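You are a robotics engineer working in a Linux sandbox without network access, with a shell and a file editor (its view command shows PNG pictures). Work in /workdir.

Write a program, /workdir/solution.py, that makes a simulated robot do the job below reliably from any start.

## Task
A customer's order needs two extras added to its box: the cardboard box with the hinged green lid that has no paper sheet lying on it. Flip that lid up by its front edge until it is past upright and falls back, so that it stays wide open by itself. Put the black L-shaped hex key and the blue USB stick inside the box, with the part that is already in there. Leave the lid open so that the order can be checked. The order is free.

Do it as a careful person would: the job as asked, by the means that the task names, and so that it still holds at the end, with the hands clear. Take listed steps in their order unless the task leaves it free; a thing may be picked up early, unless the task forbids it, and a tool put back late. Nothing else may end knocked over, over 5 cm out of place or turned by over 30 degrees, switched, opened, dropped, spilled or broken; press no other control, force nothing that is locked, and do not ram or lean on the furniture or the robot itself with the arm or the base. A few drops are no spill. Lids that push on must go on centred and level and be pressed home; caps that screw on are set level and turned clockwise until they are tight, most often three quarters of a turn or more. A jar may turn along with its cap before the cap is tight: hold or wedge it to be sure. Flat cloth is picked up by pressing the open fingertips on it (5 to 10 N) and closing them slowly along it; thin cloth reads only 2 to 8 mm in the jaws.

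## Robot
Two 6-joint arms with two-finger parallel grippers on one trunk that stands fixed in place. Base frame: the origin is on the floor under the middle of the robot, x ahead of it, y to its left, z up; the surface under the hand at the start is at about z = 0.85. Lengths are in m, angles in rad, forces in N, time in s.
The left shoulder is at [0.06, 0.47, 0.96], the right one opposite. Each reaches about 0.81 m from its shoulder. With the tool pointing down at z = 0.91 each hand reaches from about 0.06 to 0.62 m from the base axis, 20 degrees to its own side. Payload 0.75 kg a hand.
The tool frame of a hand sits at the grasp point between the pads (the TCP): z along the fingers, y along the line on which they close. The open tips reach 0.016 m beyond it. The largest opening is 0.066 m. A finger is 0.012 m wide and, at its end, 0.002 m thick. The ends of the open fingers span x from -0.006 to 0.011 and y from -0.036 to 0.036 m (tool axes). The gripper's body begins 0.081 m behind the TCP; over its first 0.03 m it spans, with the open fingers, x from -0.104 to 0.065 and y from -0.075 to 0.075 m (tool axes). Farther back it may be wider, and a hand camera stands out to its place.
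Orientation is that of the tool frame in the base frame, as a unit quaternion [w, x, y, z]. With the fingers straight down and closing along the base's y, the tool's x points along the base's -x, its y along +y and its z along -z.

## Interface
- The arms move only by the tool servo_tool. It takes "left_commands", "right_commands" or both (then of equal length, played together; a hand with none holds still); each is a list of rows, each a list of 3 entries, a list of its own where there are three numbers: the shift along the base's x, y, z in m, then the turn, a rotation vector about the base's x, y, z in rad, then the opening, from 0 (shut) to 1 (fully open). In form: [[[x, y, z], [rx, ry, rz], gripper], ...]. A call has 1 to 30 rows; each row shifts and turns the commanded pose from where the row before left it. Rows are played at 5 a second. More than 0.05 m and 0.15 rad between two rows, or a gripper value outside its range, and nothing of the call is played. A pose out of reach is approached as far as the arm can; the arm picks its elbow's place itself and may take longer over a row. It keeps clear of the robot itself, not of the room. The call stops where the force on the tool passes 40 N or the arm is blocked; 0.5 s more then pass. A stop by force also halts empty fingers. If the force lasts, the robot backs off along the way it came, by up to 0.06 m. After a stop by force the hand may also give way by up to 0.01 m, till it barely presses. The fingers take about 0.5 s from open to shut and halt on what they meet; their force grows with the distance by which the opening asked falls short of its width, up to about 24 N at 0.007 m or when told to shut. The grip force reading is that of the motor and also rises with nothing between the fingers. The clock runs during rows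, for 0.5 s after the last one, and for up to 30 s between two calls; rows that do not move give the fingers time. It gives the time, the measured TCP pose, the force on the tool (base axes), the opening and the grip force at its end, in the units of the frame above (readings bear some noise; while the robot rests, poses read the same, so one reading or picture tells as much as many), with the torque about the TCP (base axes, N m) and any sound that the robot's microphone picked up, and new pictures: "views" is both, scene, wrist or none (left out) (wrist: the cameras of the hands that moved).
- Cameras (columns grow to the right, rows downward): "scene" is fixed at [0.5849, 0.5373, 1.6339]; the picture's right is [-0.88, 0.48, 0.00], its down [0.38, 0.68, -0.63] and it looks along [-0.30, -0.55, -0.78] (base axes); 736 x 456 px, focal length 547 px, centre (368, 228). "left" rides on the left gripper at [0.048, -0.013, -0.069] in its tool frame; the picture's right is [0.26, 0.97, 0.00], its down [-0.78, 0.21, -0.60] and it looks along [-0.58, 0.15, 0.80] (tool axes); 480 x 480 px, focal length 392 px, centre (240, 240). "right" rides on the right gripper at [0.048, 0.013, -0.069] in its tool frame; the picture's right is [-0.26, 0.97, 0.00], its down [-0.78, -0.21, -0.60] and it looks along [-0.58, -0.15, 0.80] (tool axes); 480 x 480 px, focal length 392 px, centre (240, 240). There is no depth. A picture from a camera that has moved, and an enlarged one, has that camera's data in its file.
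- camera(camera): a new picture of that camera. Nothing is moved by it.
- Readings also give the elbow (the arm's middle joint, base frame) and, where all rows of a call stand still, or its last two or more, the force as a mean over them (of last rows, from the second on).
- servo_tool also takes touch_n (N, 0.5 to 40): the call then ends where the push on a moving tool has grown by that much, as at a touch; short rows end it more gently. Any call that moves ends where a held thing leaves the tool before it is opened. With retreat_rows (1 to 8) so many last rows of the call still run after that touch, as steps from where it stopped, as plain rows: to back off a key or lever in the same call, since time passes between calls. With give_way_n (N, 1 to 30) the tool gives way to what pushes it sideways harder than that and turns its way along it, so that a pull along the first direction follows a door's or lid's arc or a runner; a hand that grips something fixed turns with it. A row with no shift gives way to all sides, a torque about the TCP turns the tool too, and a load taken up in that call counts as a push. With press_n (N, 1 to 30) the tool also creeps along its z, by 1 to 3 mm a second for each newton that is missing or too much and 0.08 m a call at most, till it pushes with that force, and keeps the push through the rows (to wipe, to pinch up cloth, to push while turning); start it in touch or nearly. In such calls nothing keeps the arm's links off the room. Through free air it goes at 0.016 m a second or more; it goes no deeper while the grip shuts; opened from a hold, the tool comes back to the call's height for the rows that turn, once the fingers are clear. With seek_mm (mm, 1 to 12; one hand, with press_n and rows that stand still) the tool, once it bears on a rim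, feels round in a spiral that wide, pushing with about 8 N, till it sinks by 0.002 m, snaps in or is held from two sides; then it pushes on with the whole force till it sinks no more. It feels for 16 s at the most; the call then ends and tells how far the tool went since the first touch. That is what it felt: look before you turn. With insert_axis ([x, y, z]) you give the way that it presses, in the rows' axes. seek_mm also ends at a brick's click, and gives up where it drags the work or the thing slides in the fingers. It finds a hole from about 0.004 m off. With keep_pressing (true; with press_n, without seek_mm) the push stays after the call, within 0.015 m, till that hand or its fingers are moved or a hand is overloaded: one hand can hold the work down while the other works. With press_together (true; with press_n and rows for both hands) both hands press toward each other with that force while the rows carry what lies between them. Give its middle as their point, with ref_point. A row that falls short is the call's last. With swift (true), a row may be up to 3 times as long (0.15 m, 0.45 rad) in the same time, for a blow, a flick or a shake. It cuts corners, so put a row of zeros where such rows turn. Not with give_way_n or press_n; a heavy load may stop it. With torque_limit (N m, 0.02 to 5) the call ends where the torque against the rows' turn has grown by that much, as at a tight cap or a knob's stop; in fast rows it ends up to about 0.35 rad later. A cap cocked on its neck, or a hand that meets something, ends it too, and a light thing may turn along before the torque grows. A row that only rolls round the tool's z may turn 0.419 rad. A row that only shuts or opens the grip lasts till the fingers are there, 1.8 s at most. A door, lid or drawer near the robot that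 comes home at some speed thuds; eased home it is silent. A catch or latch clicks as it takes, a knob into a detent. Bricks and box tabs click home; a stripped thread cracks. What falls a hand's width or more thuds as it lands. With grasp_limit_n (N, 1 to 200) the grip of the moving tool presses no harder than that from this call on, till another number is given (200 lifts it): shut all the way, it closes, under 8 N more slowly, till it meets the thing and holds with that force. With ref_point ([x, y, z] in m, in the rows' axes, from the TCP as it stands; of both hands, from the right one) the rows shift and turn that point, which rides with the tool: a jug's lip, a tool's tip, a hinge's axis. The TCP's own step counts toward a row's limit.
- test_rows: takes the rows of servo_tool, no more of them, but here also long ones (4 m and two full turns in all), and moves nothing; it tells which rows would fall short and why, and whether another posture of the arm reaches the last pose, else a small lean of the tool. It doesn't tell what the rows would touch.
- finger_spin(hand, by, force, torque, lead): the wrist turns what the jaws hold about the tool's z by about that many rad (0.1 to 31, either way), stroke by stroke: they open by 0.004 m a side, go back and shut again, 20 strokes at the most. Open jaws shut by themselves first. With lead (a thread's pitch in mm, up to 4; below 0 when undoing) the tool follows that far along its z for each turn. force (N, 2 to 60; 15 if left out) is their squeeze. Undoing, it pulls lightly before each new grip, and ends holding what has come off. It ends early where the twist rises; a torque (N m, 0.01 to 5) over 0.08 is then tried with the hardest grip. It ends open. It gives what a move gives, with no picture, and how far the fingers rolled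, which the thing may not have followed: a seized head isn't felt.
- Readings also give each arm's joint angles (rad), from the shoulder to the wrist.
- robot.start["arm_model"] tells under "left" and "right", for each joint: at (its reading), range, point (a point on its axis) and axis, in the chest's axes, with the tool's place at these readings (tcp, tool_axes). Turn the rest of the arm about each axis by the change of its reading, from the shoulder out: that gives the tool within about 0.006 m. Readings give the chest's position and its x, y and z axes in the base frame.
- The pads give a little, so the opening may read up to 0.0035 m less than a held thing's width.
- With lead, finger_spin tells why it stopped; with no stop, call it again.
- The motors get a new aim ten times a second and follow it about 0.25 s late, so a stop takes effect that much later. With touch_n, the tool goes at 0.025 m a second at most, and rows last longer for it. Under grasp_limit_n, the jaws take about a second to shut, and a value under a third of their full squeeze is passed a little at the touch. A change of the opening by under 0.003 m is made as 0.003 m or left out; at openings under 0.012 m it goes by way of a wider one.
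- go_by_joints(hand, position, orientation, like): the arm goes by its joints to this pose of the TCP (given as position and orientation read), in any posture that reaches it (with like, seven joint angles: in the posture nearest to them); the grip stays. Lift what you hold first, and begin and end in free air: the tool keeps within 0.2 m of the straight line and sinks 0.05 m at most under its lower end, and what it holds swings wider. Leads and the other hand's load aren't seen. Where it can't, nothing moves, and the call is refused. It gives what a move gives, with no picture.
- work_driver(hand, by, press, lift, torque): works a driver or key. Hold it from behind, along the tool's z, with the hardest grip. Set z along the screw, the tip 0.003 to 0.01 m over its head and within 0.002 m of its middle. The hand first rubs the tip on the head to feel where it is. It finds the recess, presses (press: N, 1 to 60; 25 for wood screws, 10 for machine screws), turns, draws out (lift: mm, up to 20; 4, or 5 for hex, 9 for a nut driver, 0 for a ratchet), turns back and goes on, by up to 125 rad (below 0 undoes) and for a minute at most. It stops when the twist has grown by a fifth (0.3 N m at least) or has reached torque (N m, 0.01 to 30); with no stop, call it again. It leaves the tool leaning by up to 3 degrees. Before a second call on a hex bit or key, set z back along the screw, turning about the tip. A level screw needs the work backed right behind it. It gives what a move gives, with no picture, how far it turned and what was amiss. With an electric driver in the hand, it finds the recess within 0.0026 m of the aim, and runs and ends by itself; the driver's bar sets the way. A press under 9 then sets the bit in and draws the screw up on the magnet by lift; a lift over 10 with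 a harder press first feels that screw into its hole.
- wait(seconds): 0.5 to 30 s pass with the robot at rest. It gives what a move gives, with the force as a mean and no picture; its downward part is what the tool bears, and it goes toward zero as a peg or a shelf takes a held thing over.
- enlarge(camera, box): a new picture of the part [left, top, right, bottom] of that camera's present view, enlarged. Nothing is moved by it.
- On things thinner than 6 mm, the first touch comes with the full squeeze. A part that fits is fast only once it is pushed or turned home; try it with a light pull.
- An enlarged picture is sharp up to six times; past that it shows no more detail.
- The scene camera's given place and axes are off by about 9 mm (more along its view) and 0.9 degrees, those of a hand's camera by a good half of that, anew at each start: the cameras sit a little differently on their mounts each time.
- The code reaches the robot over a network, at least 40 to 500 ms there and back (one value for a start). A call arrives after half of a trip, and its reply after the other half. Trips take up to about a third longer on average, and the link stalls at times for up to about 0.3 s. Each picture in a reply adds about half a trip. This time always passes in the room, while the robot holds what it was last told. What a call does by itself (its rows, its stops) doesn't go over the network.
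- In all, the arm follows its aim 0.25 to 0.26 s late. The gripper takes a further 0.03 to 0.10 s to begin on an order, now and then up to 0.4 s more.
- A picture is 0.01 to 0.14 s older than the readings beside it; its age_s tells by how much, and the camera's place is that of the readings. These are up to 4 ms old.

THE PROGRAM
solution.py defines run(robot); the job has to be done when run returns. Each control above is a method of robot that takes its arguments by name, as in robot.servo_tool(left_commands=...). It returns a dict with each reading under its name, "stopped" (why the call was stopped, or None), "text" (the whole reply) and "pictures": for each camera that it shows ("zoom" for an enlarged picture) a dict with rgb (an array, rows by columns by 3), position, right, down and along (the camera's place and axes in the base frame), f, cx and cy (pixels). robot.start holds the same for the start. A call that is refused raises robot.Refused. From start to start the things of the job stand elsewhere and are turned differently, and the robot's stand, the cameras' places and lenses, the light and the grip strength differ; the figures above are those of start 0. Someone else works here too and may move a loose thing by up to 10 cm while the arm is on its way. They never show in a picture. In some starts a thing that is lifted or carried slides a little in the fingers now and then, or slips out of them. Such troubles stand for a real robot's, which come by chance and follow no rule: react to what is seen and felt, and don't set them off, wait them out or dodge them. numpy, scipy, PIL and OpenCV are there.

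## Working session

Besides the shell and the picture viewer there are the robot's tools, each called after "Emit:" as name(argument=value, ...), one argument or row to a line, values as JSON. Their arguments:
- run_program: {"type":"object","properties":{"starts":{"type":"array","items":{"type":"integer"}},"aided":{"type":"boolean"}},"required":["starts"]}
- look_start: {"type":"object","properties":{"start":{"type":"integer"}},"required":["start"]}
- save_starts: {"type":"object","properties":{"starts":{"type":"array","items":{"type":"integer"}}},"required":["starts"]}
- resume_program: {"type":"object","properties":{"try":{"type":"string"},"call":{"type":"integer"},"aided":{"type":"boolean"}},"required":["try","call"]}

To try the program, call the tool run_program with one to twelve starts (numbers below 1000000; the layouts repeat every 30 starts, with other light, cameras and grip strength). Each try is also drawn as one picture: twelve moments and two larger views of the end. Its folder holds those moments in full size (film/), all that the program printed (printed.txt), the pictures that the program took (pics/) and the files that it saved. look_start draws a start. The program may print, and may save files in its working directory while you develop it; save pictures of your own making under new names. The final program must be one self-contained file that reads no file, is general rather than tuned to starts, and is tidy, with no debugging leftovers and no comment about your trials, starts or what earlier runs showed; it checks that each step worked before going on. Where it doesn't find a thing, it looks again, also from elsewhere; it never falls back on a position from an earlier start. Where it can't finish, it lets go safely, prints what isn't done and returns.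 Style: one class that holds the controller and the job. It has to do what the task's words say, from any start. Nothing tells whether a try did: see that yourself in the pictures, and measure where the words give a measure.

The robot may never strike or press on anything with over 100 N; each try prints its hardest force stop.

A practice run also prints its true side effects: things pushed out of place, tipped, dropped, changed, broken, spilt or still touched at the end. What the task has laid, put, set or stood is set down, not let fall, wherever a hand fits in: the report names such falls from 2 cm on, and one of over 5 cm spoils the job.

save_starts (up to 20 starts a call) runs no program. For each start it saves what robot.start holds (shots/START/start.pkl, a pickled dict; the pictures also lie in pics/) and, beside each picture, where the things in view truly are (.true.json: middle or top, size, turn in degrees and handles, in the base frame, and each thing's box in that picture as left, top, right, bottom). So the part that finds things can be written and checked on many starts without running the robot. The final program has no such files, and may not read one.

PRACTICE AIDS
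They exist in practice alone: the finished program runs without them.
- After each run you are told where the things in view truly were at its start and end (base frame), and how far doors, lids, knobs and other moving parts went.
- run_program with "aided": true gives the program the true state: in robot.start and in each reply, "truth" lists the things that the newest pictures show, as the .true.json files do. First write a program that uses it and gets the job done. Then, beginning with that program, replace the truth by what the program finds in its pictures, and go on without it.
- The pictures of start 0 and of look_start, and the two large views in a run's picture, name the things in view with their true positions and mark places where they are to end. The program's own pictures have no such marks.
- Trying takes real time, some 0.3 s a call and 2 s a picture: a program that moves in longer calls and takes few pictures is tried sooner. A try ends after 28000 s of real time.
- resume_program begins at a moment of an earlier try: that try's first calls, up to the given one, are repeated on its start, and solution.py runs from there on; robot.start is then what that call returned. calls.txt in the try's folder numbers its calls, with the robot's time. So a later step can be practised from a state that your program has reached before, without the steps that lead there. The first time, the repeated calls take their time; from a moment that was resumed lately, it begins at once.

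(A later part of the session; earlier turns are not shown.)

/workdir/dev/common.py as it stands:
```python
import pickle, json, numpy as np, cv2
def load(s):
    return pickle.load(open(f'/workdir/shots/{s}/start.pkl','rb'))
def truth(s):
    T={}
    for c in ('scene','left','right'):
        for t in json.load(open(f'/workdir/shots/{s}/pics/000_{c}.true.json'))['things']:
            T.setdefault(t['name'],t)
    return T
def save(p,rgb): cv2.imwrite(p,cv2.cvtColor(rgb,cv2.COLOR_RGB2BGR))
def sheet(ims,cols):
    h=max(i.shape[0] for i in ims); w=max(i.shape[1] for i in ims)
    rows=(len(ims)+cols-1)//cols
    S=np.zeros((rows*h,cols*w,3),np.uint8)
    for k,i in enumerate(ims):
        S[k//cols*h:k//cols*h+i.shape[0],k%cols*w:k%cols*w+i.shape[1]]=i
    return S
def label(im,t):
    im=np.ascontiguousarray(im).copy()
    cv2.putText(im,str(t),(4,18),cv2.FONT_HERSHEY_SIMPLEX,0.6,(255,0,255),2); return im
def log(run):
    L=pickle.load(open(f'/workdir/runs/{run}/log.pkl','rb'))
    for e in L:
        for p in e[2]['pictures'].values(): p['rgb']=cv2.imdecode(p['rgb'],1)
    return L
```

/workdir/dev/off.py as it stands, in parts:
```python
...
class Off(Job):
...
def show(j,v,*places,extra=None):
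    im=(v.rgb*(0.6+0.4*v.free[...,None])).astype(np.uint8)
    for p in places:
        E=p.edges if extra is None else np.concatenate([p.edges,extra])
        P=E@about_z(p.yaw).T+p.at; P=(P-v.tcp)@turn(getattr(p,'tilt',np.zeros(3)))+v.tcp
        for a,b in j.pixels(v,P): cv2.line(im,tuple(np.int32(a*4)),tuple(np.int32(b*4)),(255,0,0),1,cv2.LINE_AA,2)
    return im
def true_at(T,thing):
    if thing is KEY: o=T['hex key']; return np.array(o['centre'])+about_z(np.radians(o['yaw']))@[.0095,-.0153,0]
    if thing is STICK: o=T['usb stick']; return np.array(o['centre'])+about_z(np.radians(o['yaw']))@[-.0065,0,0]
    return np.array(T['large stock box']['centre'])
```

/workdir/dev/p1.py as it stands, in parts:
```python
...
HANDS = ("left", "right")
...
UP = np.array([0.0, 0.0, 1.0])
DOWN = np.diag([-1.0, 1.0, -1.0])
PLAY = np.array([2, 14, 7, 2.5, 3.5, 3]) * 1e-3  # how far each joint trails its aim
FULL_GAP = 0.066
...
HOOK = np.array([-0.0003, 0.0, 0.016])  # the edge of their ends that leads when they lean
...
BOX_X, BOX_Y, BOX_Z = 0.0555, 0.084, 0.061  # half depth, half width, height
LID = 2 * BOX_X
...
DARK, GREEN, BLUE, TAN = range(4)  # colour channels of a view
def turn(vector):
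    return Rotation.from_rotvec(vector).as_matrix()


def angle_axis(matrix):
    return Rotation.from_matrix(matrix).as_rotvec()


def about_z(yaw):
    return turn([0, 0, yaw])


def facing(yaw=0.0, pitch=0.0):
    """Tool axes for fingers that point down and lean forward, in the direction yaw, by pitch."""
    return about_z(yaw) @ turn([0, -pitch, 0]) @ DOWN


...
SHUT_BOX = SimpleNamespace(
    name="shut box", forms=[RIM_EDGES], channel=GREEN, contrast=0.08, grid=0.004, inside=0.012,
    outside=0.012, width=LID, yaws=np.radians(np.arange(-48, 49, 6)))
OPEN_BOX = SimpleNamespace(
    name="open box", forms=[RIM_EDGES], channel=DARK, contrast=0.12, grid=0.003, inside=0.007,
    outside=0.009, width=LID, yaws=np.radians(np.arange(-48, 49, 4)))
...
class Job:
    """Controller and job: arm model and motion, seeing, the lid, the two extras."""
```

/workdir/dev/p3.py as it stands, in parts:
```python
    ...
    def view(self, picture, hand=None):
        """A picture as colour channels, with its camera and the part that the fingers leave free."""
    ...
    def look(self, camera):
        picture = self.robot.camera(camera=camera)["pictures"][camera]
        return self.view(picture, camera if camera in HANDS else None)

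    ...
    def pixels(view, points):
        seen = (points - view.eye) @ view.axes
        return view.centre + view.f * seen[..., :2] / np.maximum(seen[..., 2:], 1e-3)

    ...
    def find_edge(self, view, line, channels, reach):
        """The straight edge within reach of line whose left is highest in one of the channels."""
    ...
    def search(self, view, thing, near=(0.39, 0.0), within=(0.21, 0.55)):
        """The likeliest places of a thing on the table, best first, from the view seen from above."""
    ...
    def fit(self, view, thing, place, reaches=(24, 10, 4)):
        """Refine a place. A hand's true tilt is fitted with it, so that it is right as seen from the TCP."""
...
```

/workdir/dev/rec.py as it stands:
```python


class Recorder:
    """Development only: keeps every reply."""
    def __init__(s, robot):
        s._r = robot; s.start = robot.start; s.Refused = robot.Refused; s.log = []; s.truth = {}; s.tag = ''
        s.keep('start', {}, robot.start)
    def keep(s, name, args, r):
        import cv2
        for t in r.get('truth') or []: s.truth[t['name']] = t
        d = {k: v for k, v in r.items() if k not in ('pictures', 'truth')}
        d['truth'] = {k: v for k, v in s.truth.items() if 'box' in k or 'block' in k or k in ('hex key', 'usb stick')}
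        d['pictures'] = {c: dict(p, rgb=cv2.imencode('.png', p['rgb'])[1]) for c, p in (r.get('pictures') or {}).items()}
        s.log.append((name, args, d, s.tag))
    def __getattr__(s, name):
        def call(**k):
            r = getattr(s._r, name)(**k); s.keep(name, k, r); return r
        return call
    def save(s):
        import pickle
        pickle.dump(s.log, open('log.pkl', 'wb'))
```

View /workdir/v/a.png

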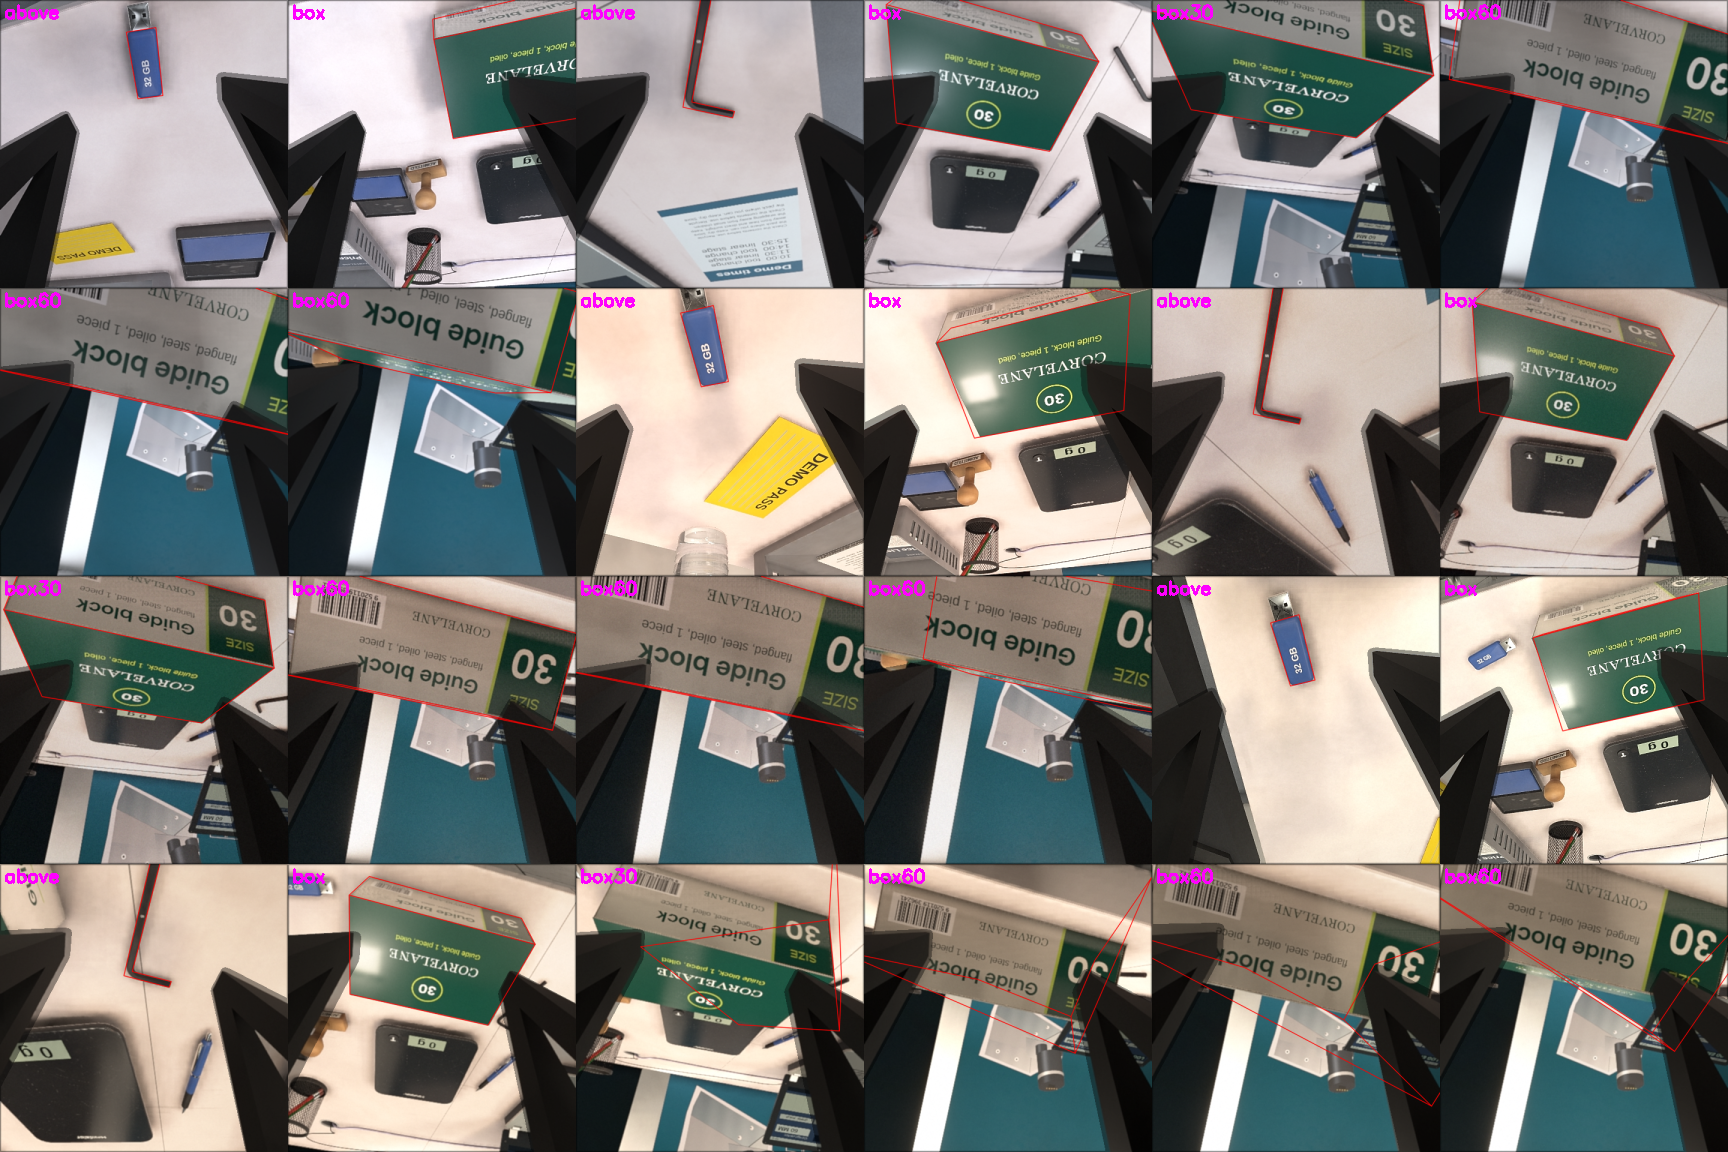

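```bash
cd /workdir/dev; cat > p2.py <<'E'
    def __init__(self, robot):
        self.robot = robot
        self.state = dict(robot.start)
        chest, axes = np.array(self.state["chest position"]), np.array(self.state["chest axes"]).T
        self.arms = {}
        for hand in HANDS:
            model = robot.start["arm_model"][hand]
            live = np.linalg.norm(model["axis"], axis=1) > 0.5
            directions = np.array(model["axis"])[live] @ axes.T
            self.arms[hand] = SimpleNamespace(
                live=live, at=np.array(model["at"])[live], limits=np.array(model["range"])[live],
                points=np.array(model["point"])[live] @ axes.T + chest,
                directions=directions / np.linalg.norm(directions, axis=1)[:, None],
                tcp=axes @ model["tcp"] + chest,
                tool=Rotation.from_matrix(axes @ np.array(model["tool_axes"]).T).as_matrix())
        self.aim = {hand: self.joints(hand) for hand in HANDS}
        self.trail = {hand: np.zeros(6) for hand in HANDS}
        self.opening = {hand: 1.0 for hand in HANDS}
        self.mount = {hand: np.zeros(3) for hand in HANDS}
        self.calibrated = {hand: False for hand in HANDS}
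        self.fingers = {}
        self.box = None

    # ------------------------------------------------------------------ arm model and motion

    def joints(self, hand):
        return np.array(self.state[hand + "_joint angles"])[self.arms[hand].live]

    def pose(self, hand):
        w, x, y, z = self.state[hand + "_orientation"]
        return np.array(self.state[hand + "_position"]), Rotation.from_quat([x, y, z, w]).as_matrix()

    def gap(self, hand):
        return self.state[hand + "_finger_gap"]

    def forward(self, hand, joints):
        """Place, axes and Jacobian of the tool at these joint angles."""
        arm = self.arms[hand]
        axes, shift, points, directions = np.eye(3), np.zeros(3), [], []
        for point, direction, change in zip(arm.points, arm.directions,
                                            turn(arm.directions * (joints - arm.at)[:, None])):
            points.append(axes @ point + shift)
            directions.append(axes @ direction)
            shift = shift + axes @ (point - change @ point)
            axes = axes @ change
        tcp = axes @ arm.tcp + shift
        return tcp, axes @ arm.tool, np.hstack([np.cross(directions, tcp - points), directions]).T

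    def inverse(self, hand, tcp, tool, joints):
        """Joint angles for a pose, near the given ones, or None if it is out of reach."""
        for _ in range(40):
            place, axes, jacobian = self.forward(hand, joints)
            error = np.r_[tcp - place, angle_axis(tool @ axes.T)]
            if np.abs(error).max() < 1e-5:
                return joints
            change = np.linalg.solve(jacobian.T @ jacobian + 1e-5 * np.eye(6), jacobian.T @ error)
            joints = joints + change / max(1, np.abs(change).max() / 0.3)
        return None

    def play(self, hand, rows, **options):
        """Play rows; False if the call was stopped."""
        for first in range(0, len(rows), 30):
            reply = self.robot.servo_tool(**{hand + "_commands": rows[first:first + 30]}, **options)
            self.state.update(reply)
            if reply["stopped"]:
                self.aim[hand] = self.joints(hand) + PLAY * self.trail[hand]
                return False
        return True

    def hold(self, hand, count, gap=None, **options):
        """Rows that stand still, while the fingers go to a gap or the tool feels its way."""
        if gap is not None:
            self.opening[hand] = min(gap / FULL_GAP, 1.0)
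        return self.play(hand, [[[0, 0, 0], [0, 0, 0], self.opening[hand]]] * count, **options)

    def follow(self, hand, poses, **options):
        """Pass through poses, a row each, leading every joint by what it trails."""
        joints = self.joints(hand)
        now = self.inverse(hand, *self.pose(hand), joints)
        joints = joints if now is None else now
        aim, trail, rows = self.aim[hand], self.trail[hand], []
        place, axes, _ = self.forward(hand, aim)
        for tcp, tool in poses:
            goal = self.inverse(hand, tcp, tool, joints)
            if goal is None:
                break
            way = np.where(np.abs(goal - joints) > 0.002, np.sign(goal - joints), trail)
            aim, trail, joints = aim + goal - joints + PLAY * (way - trail), way, goal
            new_place, new_axes, _ = self.forward(hand, aim)
            shift, spin = new_place - place, angle_axis(new_axes @ axes.T)
            parts = int(max(np.linalg.norm(shift) / 0.049, np.linalg.norm(spin) / 0.148)) + 1
            rows += [[(shift / parts).tolist(), (spin / parts).tolist(), self.opening[hand]]] * parts
            place, axes = new_place, new_axes
        self.aim[hand], self.trail[hand] = aim, trail
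        return self.play(hand, rows, **options) and goal is not None

    @staticmethod
    def lean_and_yaw(tool):
        """Split tool axes into the turn that leans the fingers off straight down, and a yaw."""
        axis = np.cross(-UP, tool[:, 2])
        lean = axis * np.arccos(np.clip(-tool[2, 2], -1, 1)) / max(np.linalg.norm(axis), 1e-9)
        upright = turn(-lean) @ tool
        return np.r_[lean[:2], np.arctan2(-upright[1, 0], -upright[0, 0])]

    def go(self, hand, tcp, tool=None, within=None, step=0.03, **options):
        """Go straight to a pose, and correct what is left if that is more than within."""
        tool = self.pose(hand)[1] if tool is None else tool
        for attempt in range(4):
            place, axes = self.pose(hand)
            if attempt and (within is None or np.linalg.norm(tcp - place) < within):
                break
            first, last = self.lean_and_yaw(axes), self.lean_and_yaw(tool)
            count = int(max(np.linalg.norm(tcp - place) / step, np.linalg.norm(last - first) / 0.12)) + 1
            poses = []
            for t in np.arange(1, count + 1) / count:
                x, y, yaw = first + t * (last - first)
                poses.append((place + t * (tcp - place), turn([x, y, 0]) @ facing(yaw)))
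            if not self.follow(hand, poses, **options):
                return False
        return True

E
cat > x1.py <<'E'
def run(robot):
    rb=Recorder(robot); j=Job(rb); T=rb.truth; A=np.array; rad=np.radians
    np.set_printoptions(precision=1,suppress=True,linewidth=200)
    b0=A(T['large stock box']['centre']); b0[2]=.85
    def st(t):
        b=T['large stock box']; return f"{t}:{T['large stock box lid']['now']:.0f}/{(b['centre'][0]-b0[0])*1e3:.0f}"
    h='left'
    try:
        j.go('right',A([.25,-.4,1.1]),DOWN); j.look(h); j.go(h,A([.25,.4,1.1]),DOWN); j.look(h)
        j.go(h,b0+[-.07,0,.19],facing(0,rad(5))); v=j.look(h)
        p=j.fit(v,SHUT_BOX,j.search(v,SHUT_BOX,b0,(.1,.1))[0]); print((p.at-b0)*1e3,np.degrees(p.tilt),p.strength)
        R=facing(p.yaw,rad(PITCH))
        for off in([-.095,0,.125],[-.09,0,.085]):
            j.go(h,p.at+off,R,within=.004); v=j.look(h)
            p=j.fit(v,SHUT_BOX,p); print((p.at-b0)*1e3,np.degrees(p.tilt),np.degrees(p.yaw).round(1),p.strength)
        hook=turn(p.tilt)@R@HOOK; W=lambda x,z:(p.at+about_z(p.yaw)@[x,0,z]-hook,R)
        j.go(h,*W(-BOX_X-.012,BOX_Z-.02),within=.003); out=[st('pre')]
        j.follow(h,[W(-BOX_X-.012+.015*t,BOX_Z-.02+.008*t) for t in np.linspace(.2,1,5)]); out.append(st('wall'))
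        def arc(a):
            s=.005+RATE*max(a,-.1)
            return W(BOX_X+s-LID*np.cos(max(a,0)),BOX_Z+LID*np.sin(a)-.002*max(a,0))
        for a0,a1 in((-6,6),(6,18),(18,30),(30,42),(42,54),(54,66),(66,END)):
            j.follow(h,[arc(rad(a)) for a in np.linspace(a0,a1,7)[1:]]); out.append(st(a1)+' %.0fN'%np.linalg.norm(j.state['left_ft_force']))
            if a1==30: j.look(h); j.look('scene')
        q=j.pose(h)[0]; j.go(h,q+[-.012,0,.018]); out.append(st('off')); j.go(h,q+[-.07,0,.012]); out.append(st('back')); j.look(h)
        cx=BOX_X+.005+RATE*rad(END)
        S=lambda a,r=.082:W(cx-r*np.cos(rad(a)),BOX_Z+r*np.sin(rad(a)))
        j.go(h,*S(32,.115)); j.go(h,*S(35)); out.append(st('in'))
        for a0,a1 in((35,80),(80,100),(100,110),(110,120),(120,130),(130,140)):
            j.follow(h,[S(a) for a in np.linspace(a0,a1,int((a1-a0)/5)+1)[1:]]); out.append(st(a1))
        j.go(h,j.pose(h)[0]+[-.04,0,.06]); out.append(st('end'))
        print(' '.join(out))
        j.go(h,p.at+[-.03,0,.19],facing(0,rad(10))); j.look(h)
        j.go(h,p.at+[0.02,.10,.19],facing(-np.pi/2,rad(0))); j.look(h)
        j.go(h,p.at+[-.05,.33,.22],facing(-1.4,rad(15))); j.look(h); j.look('scene')
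        h='right'; j.look(h)
        j.go(h,p.at+[-.05,-.33,.22],facing(1.4,rad(15))); j.look(h)
        j.go(h,p.at+[0.02,-.13,.17],facing(np.pi/2,rad(15))); j.look(h)
    finally: rb.save()
PITCH,RATE,END=35,.012,74
E
cat p1.py p2.py p3.py rec.py x1.py > ../solution.py; python -c "import ast;ast.parse(open('../solution.py').read())"
```

```text
(no output)
```

Emit:
run_program(
  starts=[20,5],
  aided=true,
)

```text
start 20: the program ran to its end; ended at 78 s after 45 calls; force stops 0; side effects: none; picture: runs/012_start20/film.png
truly, at the start (base frame, m): large stock box lid middle [0.306, 0.05, 0.91], turned to -0.0 degrees (shut 0.0, open 165.0); hex key middle [0.372, 0.199, 0.852], turned -20.0 degrees; usb stick middle [0.279, -0.099, 0.854], turned 102.0 degrees; large stock box middle [0.31, 0.05, 0.88], turned -90.0 degrees; rubber stamp middle [0.48, -0.09, 0.889], turned -82.0 degrees; kitchen scale tare button middle [0.477, 0.02, 0.869], slid to -0.0 (shut 0.0, open 0.002); pen middle [0.54, 0.22, 0.855], turned -10.0 degrees; ink pad middle [0.54, -0.19, 0.858], turned -94.0 degrees; kitchen scale middle [0.56, 0.08, 0.859], turned -87.0 degrees; demo flyer middle [0.335, 0.47, 0.85], its own corners [[0.251, 0.373, 0.85], [0.398, 0.358, 0.85], [0.42, 0.567, 0.85], [0.272, 0.582, 0.85]], 100% lying open; grey laptop right key middle [0.575, 0.373, 0.873], slid to -0.0 (shut 0.0, open 0.002); grey laptop down key middle [0.575, 0.391, 0.873], slid to -0.0 (shut 0.0, open 0.002); grey laptop end key middle [0.593, 0.373, 0.873], slid to -0.0 (shut 0.0, open 0.002); grey laptop pgdn key middle [0.61, 0.373, 0.873], slid to -0.0 (shut 0.0, open 0.002); grey laptop shift key middle [0.592, 0.407, 0.873], slid to -0.0 (shut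 0.0, open 0.002); index card middle [0.48, -0.37, 0.851], turned -85.0 degrees
truly, at the end (base frame, m): large stock box lid middle [0.426, 0.048, 0.948], turned to 143.7 degrees (shut 0.0, open 165.0); hex key middle [0.372, 0.199, 0.852], turned -20.0 degrees; large stock box top [0.324, 0.053, 0.852], turned -92.0 degrees; usb stick middle [0.279, -0.099, 0.854], turned 102.0 degrees; large guide block middle [0.324, 0.053, 0.87], turned -90.0 degrees; large stock box middle [0.324, 0.053, 0.88], turned -92.0 degrees; rubber stamp middle [0.48, -0.09, 0.889], turned -82.0 degrees; kitchen scale tare button middle [0.477, 0.02, 0.869], slid to -0.0 (shut 0.0, open 0.002); demo flyer middle [0.335, 0.47, 0.85], its own corners [[0.251, 0.373, 0.85], [0.398, 0.358, 0.85], [0.42, 0.567, 0.85], [0.272, 0.582, 0.85]], 100% lying open; ink pad middle [0.54, -0.19, 0.858], turned -94.0 degrees; kitchen scale middle [0.56, 0.08, 0.859], turned -87.0 degrees; grey laptop down key middle [0.575, 0.391, 0.873], slid to -0.0 (shut 0.0, open 0.002); grey laptop right key middle [0.575, 0.373, 0.873], slid to -0.0 (shut 0.0, open 0.002); grey laptop up key middle [0.574, 0.409, 0.873], slid to -0.0 (shut 0.0, open 0.002); index card middle [0.48, -0.37, 0.851], turned -85.0 degrees; grey laptop left key middle [0.574, 0.426, 0.873], slid to -0.0 (shut 0.0, open 0.002)
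truly, parts that move: large stock box lid turns from 0 (shut) to 165 (open) degrees: -0 at the start, -0 to 143.7 on the way, 143.7 at the end; kitchen scale tare button slides from 0 (shut) to 2 (open) mm: -0 at the start, -0 to -0 on the way, -0 at the end; grey laptop right key slides from 0 (shut) to 2 (open) mm: -0 at the start, -0 to -0 on the way, -0 at the end; grey laptop down key slides from 0 (shut) to 2 (open) mm: -0 at the start, -0 to -0 on the way, -0 at the end; grey laptop end key slides from 0 (shut) to 2 (open) mm: -0 at the start, -0 to -0 on the way, -0 at the end; grey laptop pgdn key slides from 0 (shut) to 2 (open) mm: -0 at the start, -0 to -0 on the way, -0 at the end; grey laptop shift key slides from 0 (shut) to 2 (open) mm: -0 at the start, -0 to -0 on the way, -0 at the end; grey laptop space key slides from 0 (shut) to 2 (open) mm: -0 at the start, -0 to -0 on the way, -0 at the end
[ 8.6  8.3 -0.3] [-2.8  0.1  0. ] [0.8 1.  1.  0.8]
[12.1  7.7  3.4] [-1.5  1.6  0. ] 1.3 [1.  0.8 0.9 0.8]
[10.4  5.2  4.5] [-1.8  1.8  0. ] 1.3 [0.  0.7 0.9 0.8]
pre:-0/0 wall:-0/0 6:9/6 10N 18:22/8 10N 30:36/9 7N 42:48/11 12N 54:61/12 16N 66:74/13 15N 74:82/14 13N off:83/14 back:83/14 in:83/14 80:94/14 100:110/14 110:118/14 120:127/14 130:135/14 140:144/14 end:144/14

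start 5: the program ran to its end; ended at 54 s after 46 calls; force stops 0; side effects: none; picture: runs/012_start5/film.png
truly, at the start (base frame, m): large stock box lid middle [0.356, 0.1, 0.91], turned to -0.0 degrees (shut 0.0, open 165.0); hex key middle [0.322, 0.272, 0.852], turned 56.0 degrees; usb stick middle [0.306, -0.173, 0.854], turned 173.0 degrees; lid middle [0.54, -0.46, 1.06], turned -70.0 degrees; large stock box middle [0.36, 0.1, 0.88], turned -90.0 degrees; water bottle middle [0.54, -0.46, 0.956], turned -70.0 degrees; kitchen scale tare button middle [0.527, 0.071, 0.869], slid to -0.0 (shut 0.0, open 0.002); index card middle [0.53, -0.32, 0.851], turned -85.0 degrees; pen middle [0.59, 0.27, 0.855], turned -10.0 degrees; kitchen scale middle [0.61, 0.13, 0.859], turned -87.0 degrees; demo flyer middle [0.385, 0.52, 0.85], its own corners [[0.3, 0.423, 0.85], [0.448, 0.408, 0.85], [0.47, 0.617, 0.85], [0.322, 0.632, 0.85]], 100% lying open; rubber stamp middle [0.53, -0.04, 0.889], turned -82.0 degrees
truly, at the end (base frame, m): large stock box lid middle [0.479, 0.106, 0.95], turned to 140.8 degrees (shut 0.0, open 165.0); hex key middle [0.322, 0.272, 0.852], turned 56.0 degrees; large stock box top [0.379, 0.101, 0.852], turned -87.0 degrees; usb stick middle [0.306, -0.173, 0.854], turned 173.0 degrees; large guide block middle [0.379, 0.101, 0.87], turned -85.0 degrees; large stock box middle [0.379, 0.101, 0.88], turned -87.0 degrees; rubber stamp middle [0.53, -0.04, 0.889], turned -82.0 degrees; kitchen scale tare button middle [0.527, 0.071, 0.869], slid to -0.0 (shut 0.0, open 0.002); demo flyer middle [0.385, 0.52, 0.85], its own corners [[0.3, 0.423, 0.85], [0.448, 0.408, 0.85], [0.47, 0.617, 0.85], [0.322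, 0.632, 0.85]], 100% lying open; ink pad middle [0.59, -0.14, 0.858], turned -94.0 degrees; kitchen scale middle [0.61, 0.13, 0.859], turned -87.0 degrees; index card middle [0.53, -0.32, 0.851], turned -85.0 degrees; grey laptop up key middle [0.624, 0.459, 0.873], slid to -0.0 (shut 0.0, open 0.002); grey laptop left key middle [0.624, 0.477, 0.873], slid to -0.0 (shut 0.0, open 0.002); grey laptop ctrl key middle [0.624, 0.494, 0.873], slid to -0.0 (shut 0.0, open 0.002); grey laptop alt key middle [0.624, 0.512, 0.873], slid to -0.0 (shut 0.0, open 0.002)
truly, parts that move: large stock box lid turns from 0 (shut) to 165 (open) degrees: -0 at the start, -0 to 140.8 on the way, 140.8 at the end; kitchen scale tare button slides from 0 (shut) to 2 (open) mm: -0 at the start, -0 to -0 on the way, -0 at the end; grey laptop right key slides from 0 (shut) to 2 (open) mm: -0 at the start, -0 to -0 on the way, -0 at the end; grey laptop down key slides from 0 (shut) to 2 (open) mm: -0 at the start, -0 to -0 on the way, -0 at the end; grey laptop up key slides from 0 (shut) to 2 (open) mm: -0 at the start, -0 to -0 on the way, -0 at the end; grey laptop left key slides from 0 (shut) to 2 (open) mm: -0 at the start, -0 to -0 on the way, -0 at the end; grey laptop ctrl key slides from 0 (shut) to 2 (open) mm: -0 at the start, -0 to -0 on the way, -0 at the end; grey laptop alt key slides from 0 (shut) to 2 (open) mm: -0 at the start, -0 to -0 on the way, -0 at the end
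[-6.4 -3.8  1.6] [ 3.6 -2.8  0. ] [0.7 1.  1.  0.9]
[-7.4  1.2 -4.7] [ 1.9 -3.2  0. ] 0.3 [1.  0.8 1.  0.9]
[-9.8  1.  -3.8] [ 2.1 -3.5  0. ] 0.7 [0.  0.7 1.  0.8]
pre:-0/0 wall:-0/0 6:8/3 11N 18:22/4 10N 30:33/8 9N 42:46/9 15N 54:58/10 16N 66:68/18 17N 74:76/19 19N off:75/19 back:75/19 in:75/19 80:88/19 100:101/19 110:111/19 120:120/19 130:131/19 140:141/19 end:141/19
```

```bash
cd /workdir/dev; cat > a.py <<'E'
from off import *
ims=[]
for run in('012_start5','012_start20'):
    for k,(n,a,r,t) in enumerate(log(run)):
        if n=='camera' and k>6:
            for h,p in r['pictures'].items(): ims.append(label(cv2.resize(p['rgb'],None,fx=.6 if h!='scene' else .39,fy=.6 if h!='scene' else .39,interpolation=cv2.INTER_AREA),f'{k}{h}'))
save('/workdir/v/a.png',sheet(ims,6))
E
python a.py
```

```text
(no output)
```

View /workdir/v/a.png

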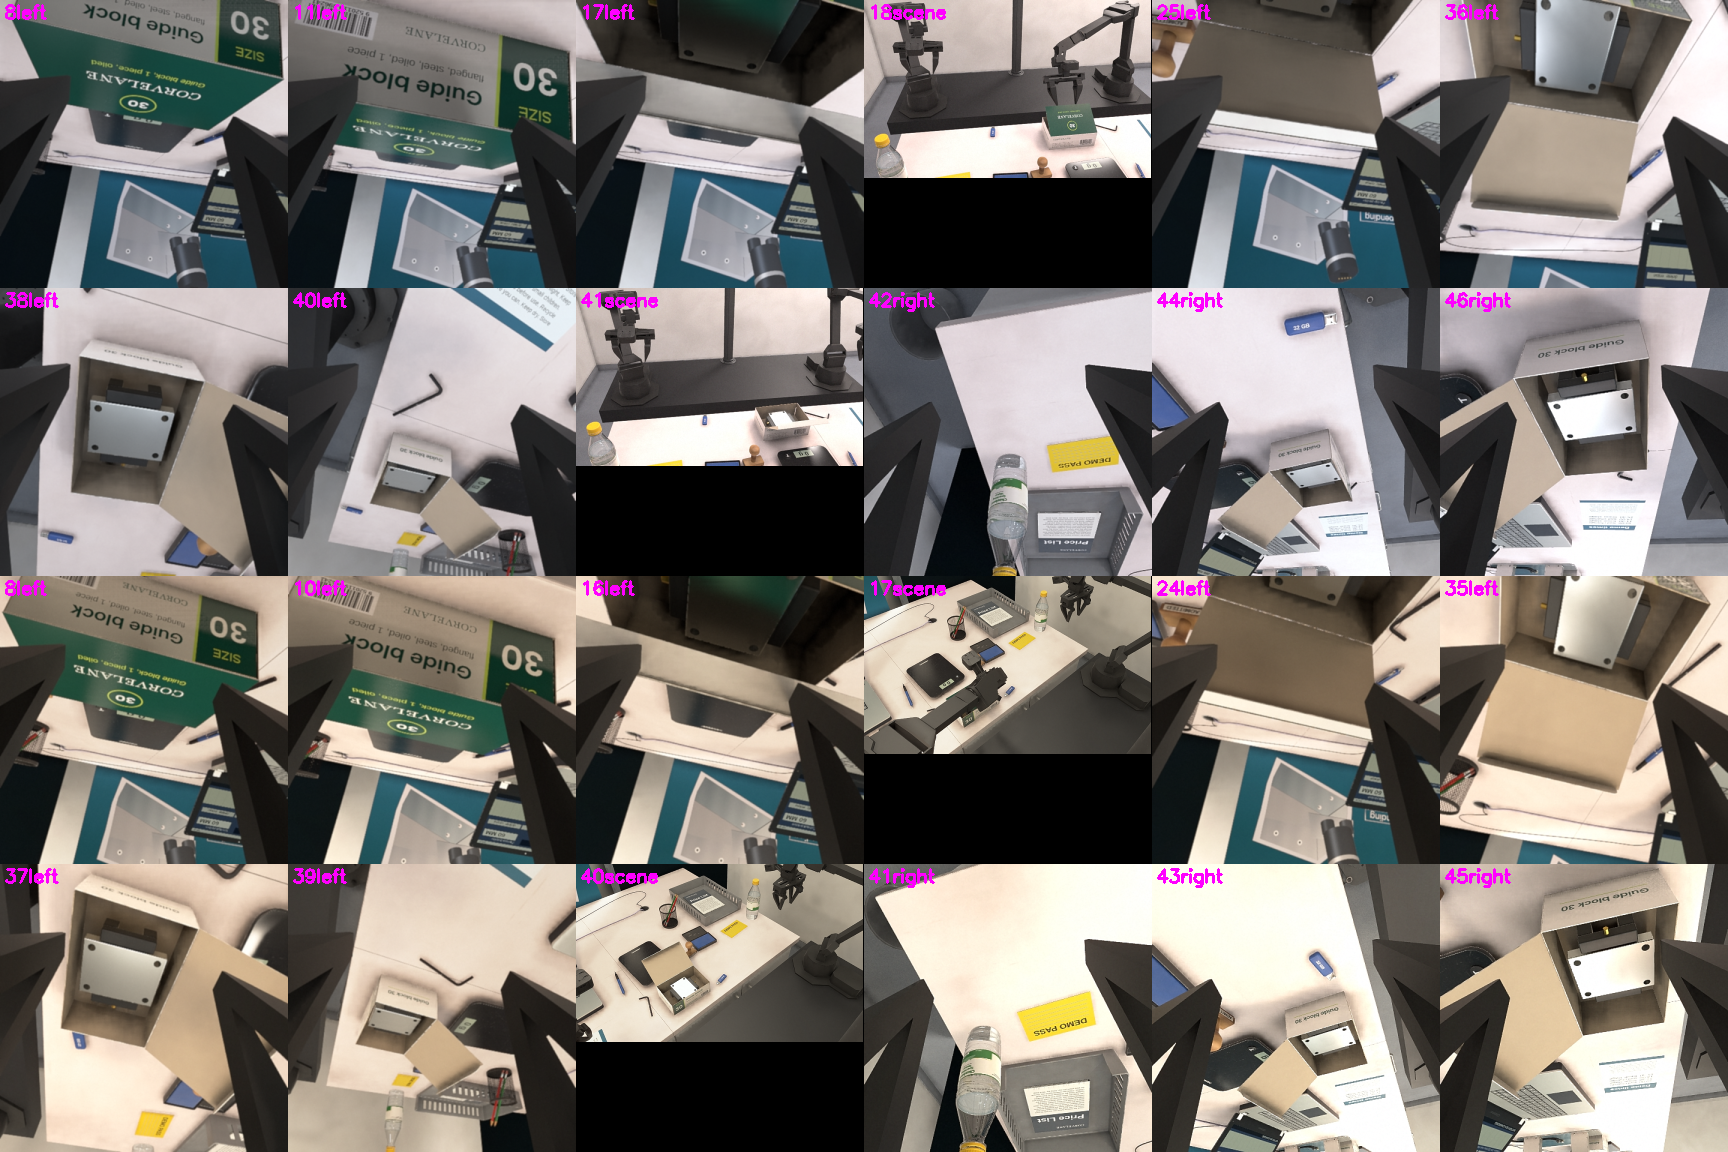

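```bash
cd /workdir/dev; cat > a.py <<'E'
from off import *
d=load(3); np.set_printoptions(precision=4)
for h in HANDS: print(np.array(d['arm_model'][h]['point']), d['arm_model'][h]['tcp'])
np.set_printoptions(precision=1)
def lid_angle(j,view,box):
    angles=np.radians(np.arange(60,181,3)); scores=[]
    for a in angles:
        end=np.array([BOX_X-LID*np.cos(a),0,BOX_Z+LID*np.sin(a)]); hinge=np.array([BOX_X,0,BOX_Z]); y=np.array([0,BOX_Y,0])
        E=np.array([[hinge-y,end-y],[end-y,end+y],[end+y,hinge+y]])
        P=E@about_z(box.yaw).T+box.at; L=j.pixels(view,(P-view.tcp)@turn(box.tilt)+view.tcp)
        F=[j.find_edge(view,l,[TAN,DARK],2) for l in L]
        scores.append(sum(f[1]*f[2] for f in F if f)/max(sum(f[2] for f in F if f),150))
    return angles,np.array(scores)
ims=[]
for run in('012_start5','012_start20'):
    j=Off()
    for k,(n,a,r,t) in enumerate(log(run)):
        for h in r['pictures']:
            v=j.v(r,h)
            if k<34: continue
            T=true_at(r['truth'],OPEN_BOX); T[2]=.85; P=j.search(v,OPEN_BOX,T,(.13,.13))
            if not P: continue
            p=j.fit(v,OPEN_BOX,P[0]); A,S=lid_angle(j,v,p)
            print(run,k,h,[round(float(q.score),2) for q in P],(P[0].at-T)[:2]*1e3,'err',(p.at-T)*1e3,'yaw',np.degrees(p.yaw).round(1),'tilt',np.degrees(p.tilt[:2]),np.round(p.strength*10),'lid',np.degrees(A[S.argmax()]).round(),S.max().round(2),np.sort(S)[-6].round(2))
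            ims.append(label(cv2.resize(show(j,v,p)[:480,:480],None,fx=.6,fy=.6,interpolation=cv2.INTER_AREA),k))
save('/workdir/v/a.png',sheet(ims,7))
E
python a.py
```

```text
[[ 0.06    0.47   -0.048 ]
 [ 0.06    0.47    0.    ]
 [ 0.06    0.47    0.    ]
 [ 0.124   0.3936  0.2891]
 [ 0.2492  0.2442  0.3341]
 [ 0.3117  0.1695  0.3566]
 [ 0.311   0.1704  0.2519]] [0.3103, 0.1712, 0.1569]
[[ 0.06   -0.47   -0.0481]
 [ 0.06   -0.47    0.    ]
 [ 0.06   -0.47    0.    ]
 [ 0.138  -0.3316  0.2613]
 [ 0.2313 -0.1661  0.3238]
 [ 0.278  -0.0834  0.3551]
 [ 0.2774 -0.0846  0.2503]] [0.277, -0.0857, 0.1554]Traceback (most recent call last):
  File "/workdir/dev/a.py", line 19, in <module>
    v=j.v(r,h)
  File "/workdir/dev/off.py", line 12, in v
    s.state=r; v=s.view(r['pictures'][c],c if c in HANDS else None); v.rgb=r['pictures'][c]['rgb']; return v
                 ~~~~~~^^^^^^^^^^^^^^^^^^^^^^^^^^^^^^^^^^^^^^^^^^^^
  File "<string>", line 105, in view
  File "/workdir/dev/off.py", line 9, in pose
    w,x,y,z=s.state[h+'_orientation']; return np.array(s.state[h+'_position']),Rotation.from_quat([x,y,z,w]).as_matrix()
            ~~~~~~~^^^^^^^^^^^^^^^^^^
KeyError: 'left_orientation'
```

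```bash
cd /workdir/dev; sed -i "s/s.state=r; v=/s.state={**getattr(s,'state',{}),**r}; v=/" off.py; sed -i "s/^        for h in r\['pictures'\]:/        j.state={**getattr(j,'state',{}),**r}\n        for h in r['pictures']:/; s/^            if k<34: continue/            if h!='scene' and 0: print(k,h,(np.array(r['pictures'][h]['position'])-v.tcp)@v.tool*1e3)\n            if k<34: continue/; /arm_model/d" a.py; python a.py; sed -i "s/ and 0: print/: print/" a.py; python a.py | grep -v start | awk '{printf "%s | ", $0}'
```

```text
012_start5 36 left [0.68, 0.49, 0.47] [-18. -12.] err [-4.9 -4.  -1.7] yaw 2.8 tilt [ 3.  -3.3] [ 8.  9. 10. 10.] lid 129.0 0.69 0.45
012_start5 38 left [0.93, 0.5, 0.46] [ -3. -21.] err [-3.7 -3.5 -3.4] yaw 2.9 tilt [ 4.1 -1.3] [ 9.  8. 10.  9.] lid 138.0 0.32 0.23
012_start5 40 left [0.65, 0.41, 0.4] [ 21. -42.] err [  7.7 -11.7  -1.9] yaw 3.5 tilt [3.5 1.4] [ 9.  9. 10. 10.] lid 141.0 0.41 0.31
012_start5 41 scene [0.56, 0.51, 0.39] [ 99. -36.] err [112.6 -25.6  -0.1] yaw -1.0 tilt [-0. -0.] [1. 1. 1. 6.] lid 126.0 0.27 0.11
012_start5 44 right [0.76, 0.45, 0.35] [27. 12.] err [31.7  1.5 -4.2] yaw -3.1 tilt [-2.3 -3.6] [10.  9. 10.  9.] lid 141.0 0.47 0.32
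012_start5 46 right [0.97, 0.51, 0.49] [6. 6.] err [11.7 -1.4 -2.6] yaw -3.1 tilt [-1.6 -4.1] [10.  9.  9.  9.] lid 141.0 0.52 0.23
012_start20 35 left [0.71, 0.53, 0.5] [ 6. 18.] err [10.6  7.  -3.9] yaw -0.9 tilt [-2.8 -0.9] [ 8.  9. 10.  9.] lid 132.0 0.59 0.51
012_start20 37 left [0.76, 0.47, 0.43] [ 0. 18.] err [ 2.   5.4 -6.7] yaw -1.5 tilt [-2.7 -0.1] [ 8.  9. 10.  9.] lid 141.0 0.49 0.27
012_start20 39 left [0.56, 0.5, 0.39] [-21.  93.] err [  4.4 119.3   8.8] yaw -3.7 tilt [ 4.9 -5. ] [8. 2. 2. 5.] lid 168.0 0.17 0.15
012_start20 40 scene [0.76, 0.33, 0.31] [-6. 15.] err [-37.7  13.5  -2.6] yaw -2.2 tilt [-0. -0.] [6. 2. 8. 5.] lid 66.0 0.52 0.25
012_start20 43 right [0.99, 0.45, 0.42] [-3. -3.] err [ 2.   8.1 -6.1] yaw -2.3 tilt [-0.  -0.4] [10.  9. 10. 10.] lid 144.0 0.54 0.32
012_start20 45 right [0.8, 0.45, 0.44] [ 0. -3.] err [ -7.7   4.  -20.3] yaw -3.7 tilt [-2.8  1.5] [10.  5. 10. 10.] lid 144.0 0.42 0.19
0 right [ 47.5  12.8 -69.7] | 0 left [ 47.6 -12.5 -69.3] | 2 left [ 47.4 -12.5 -69.4] | 4 left [ 48.  -11.7 -69.1] | 6 left [ 48.1 -12.3 -69.3] | 8 left [ 47.8 -12.1 -68.9] | 11 left [ 47.8 -12.5 -69.1] | 17 left [ 47.4 -12.6 -69.3] | 25 left [ 48.2 -12.3 -69.6] | 36 left [ 48.4 -12.5 -69.8] | 38 left [ 48.2 -12.2 -69.4] | 40 left [ 48.5 -12.9 -69.3] | 42 right [ 47.8  12.6 -70. ] | 44 right [ 47.2  12.6 -69.6] | 46 right [ 47.7  12.6 -69.4] | 0 right [ 48.   13.  -69.7] | 0 left [ 47.9 -12.6 -69.5] | 2 left [ 47.9 -12.7 -69.6] | 4 left [ 48.5 -11.1 -69.3] | 6 left [ 48.4 -12.9 -69.3] | 8 left [ 48.1 -12.5 -68.9] | 10 left [ 47.9 -12.4 -69.3] | 16 left [ 47.3 -12.6 -69.6] | 24 left [ 48.2 -12.6 -70. ] | 35 left [ 49.1 -12.5 -70.2] | 37 left [ 48.2 -12.6 -68.9] | 39 left [ 48.9 -13.4 -69.3] | 41 right [ 48.2  12.9 -69.5] | 43 right [ 47.6  12.8 -69.5] |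 45 right [ 46.6  12.7 -70.1] | 
```

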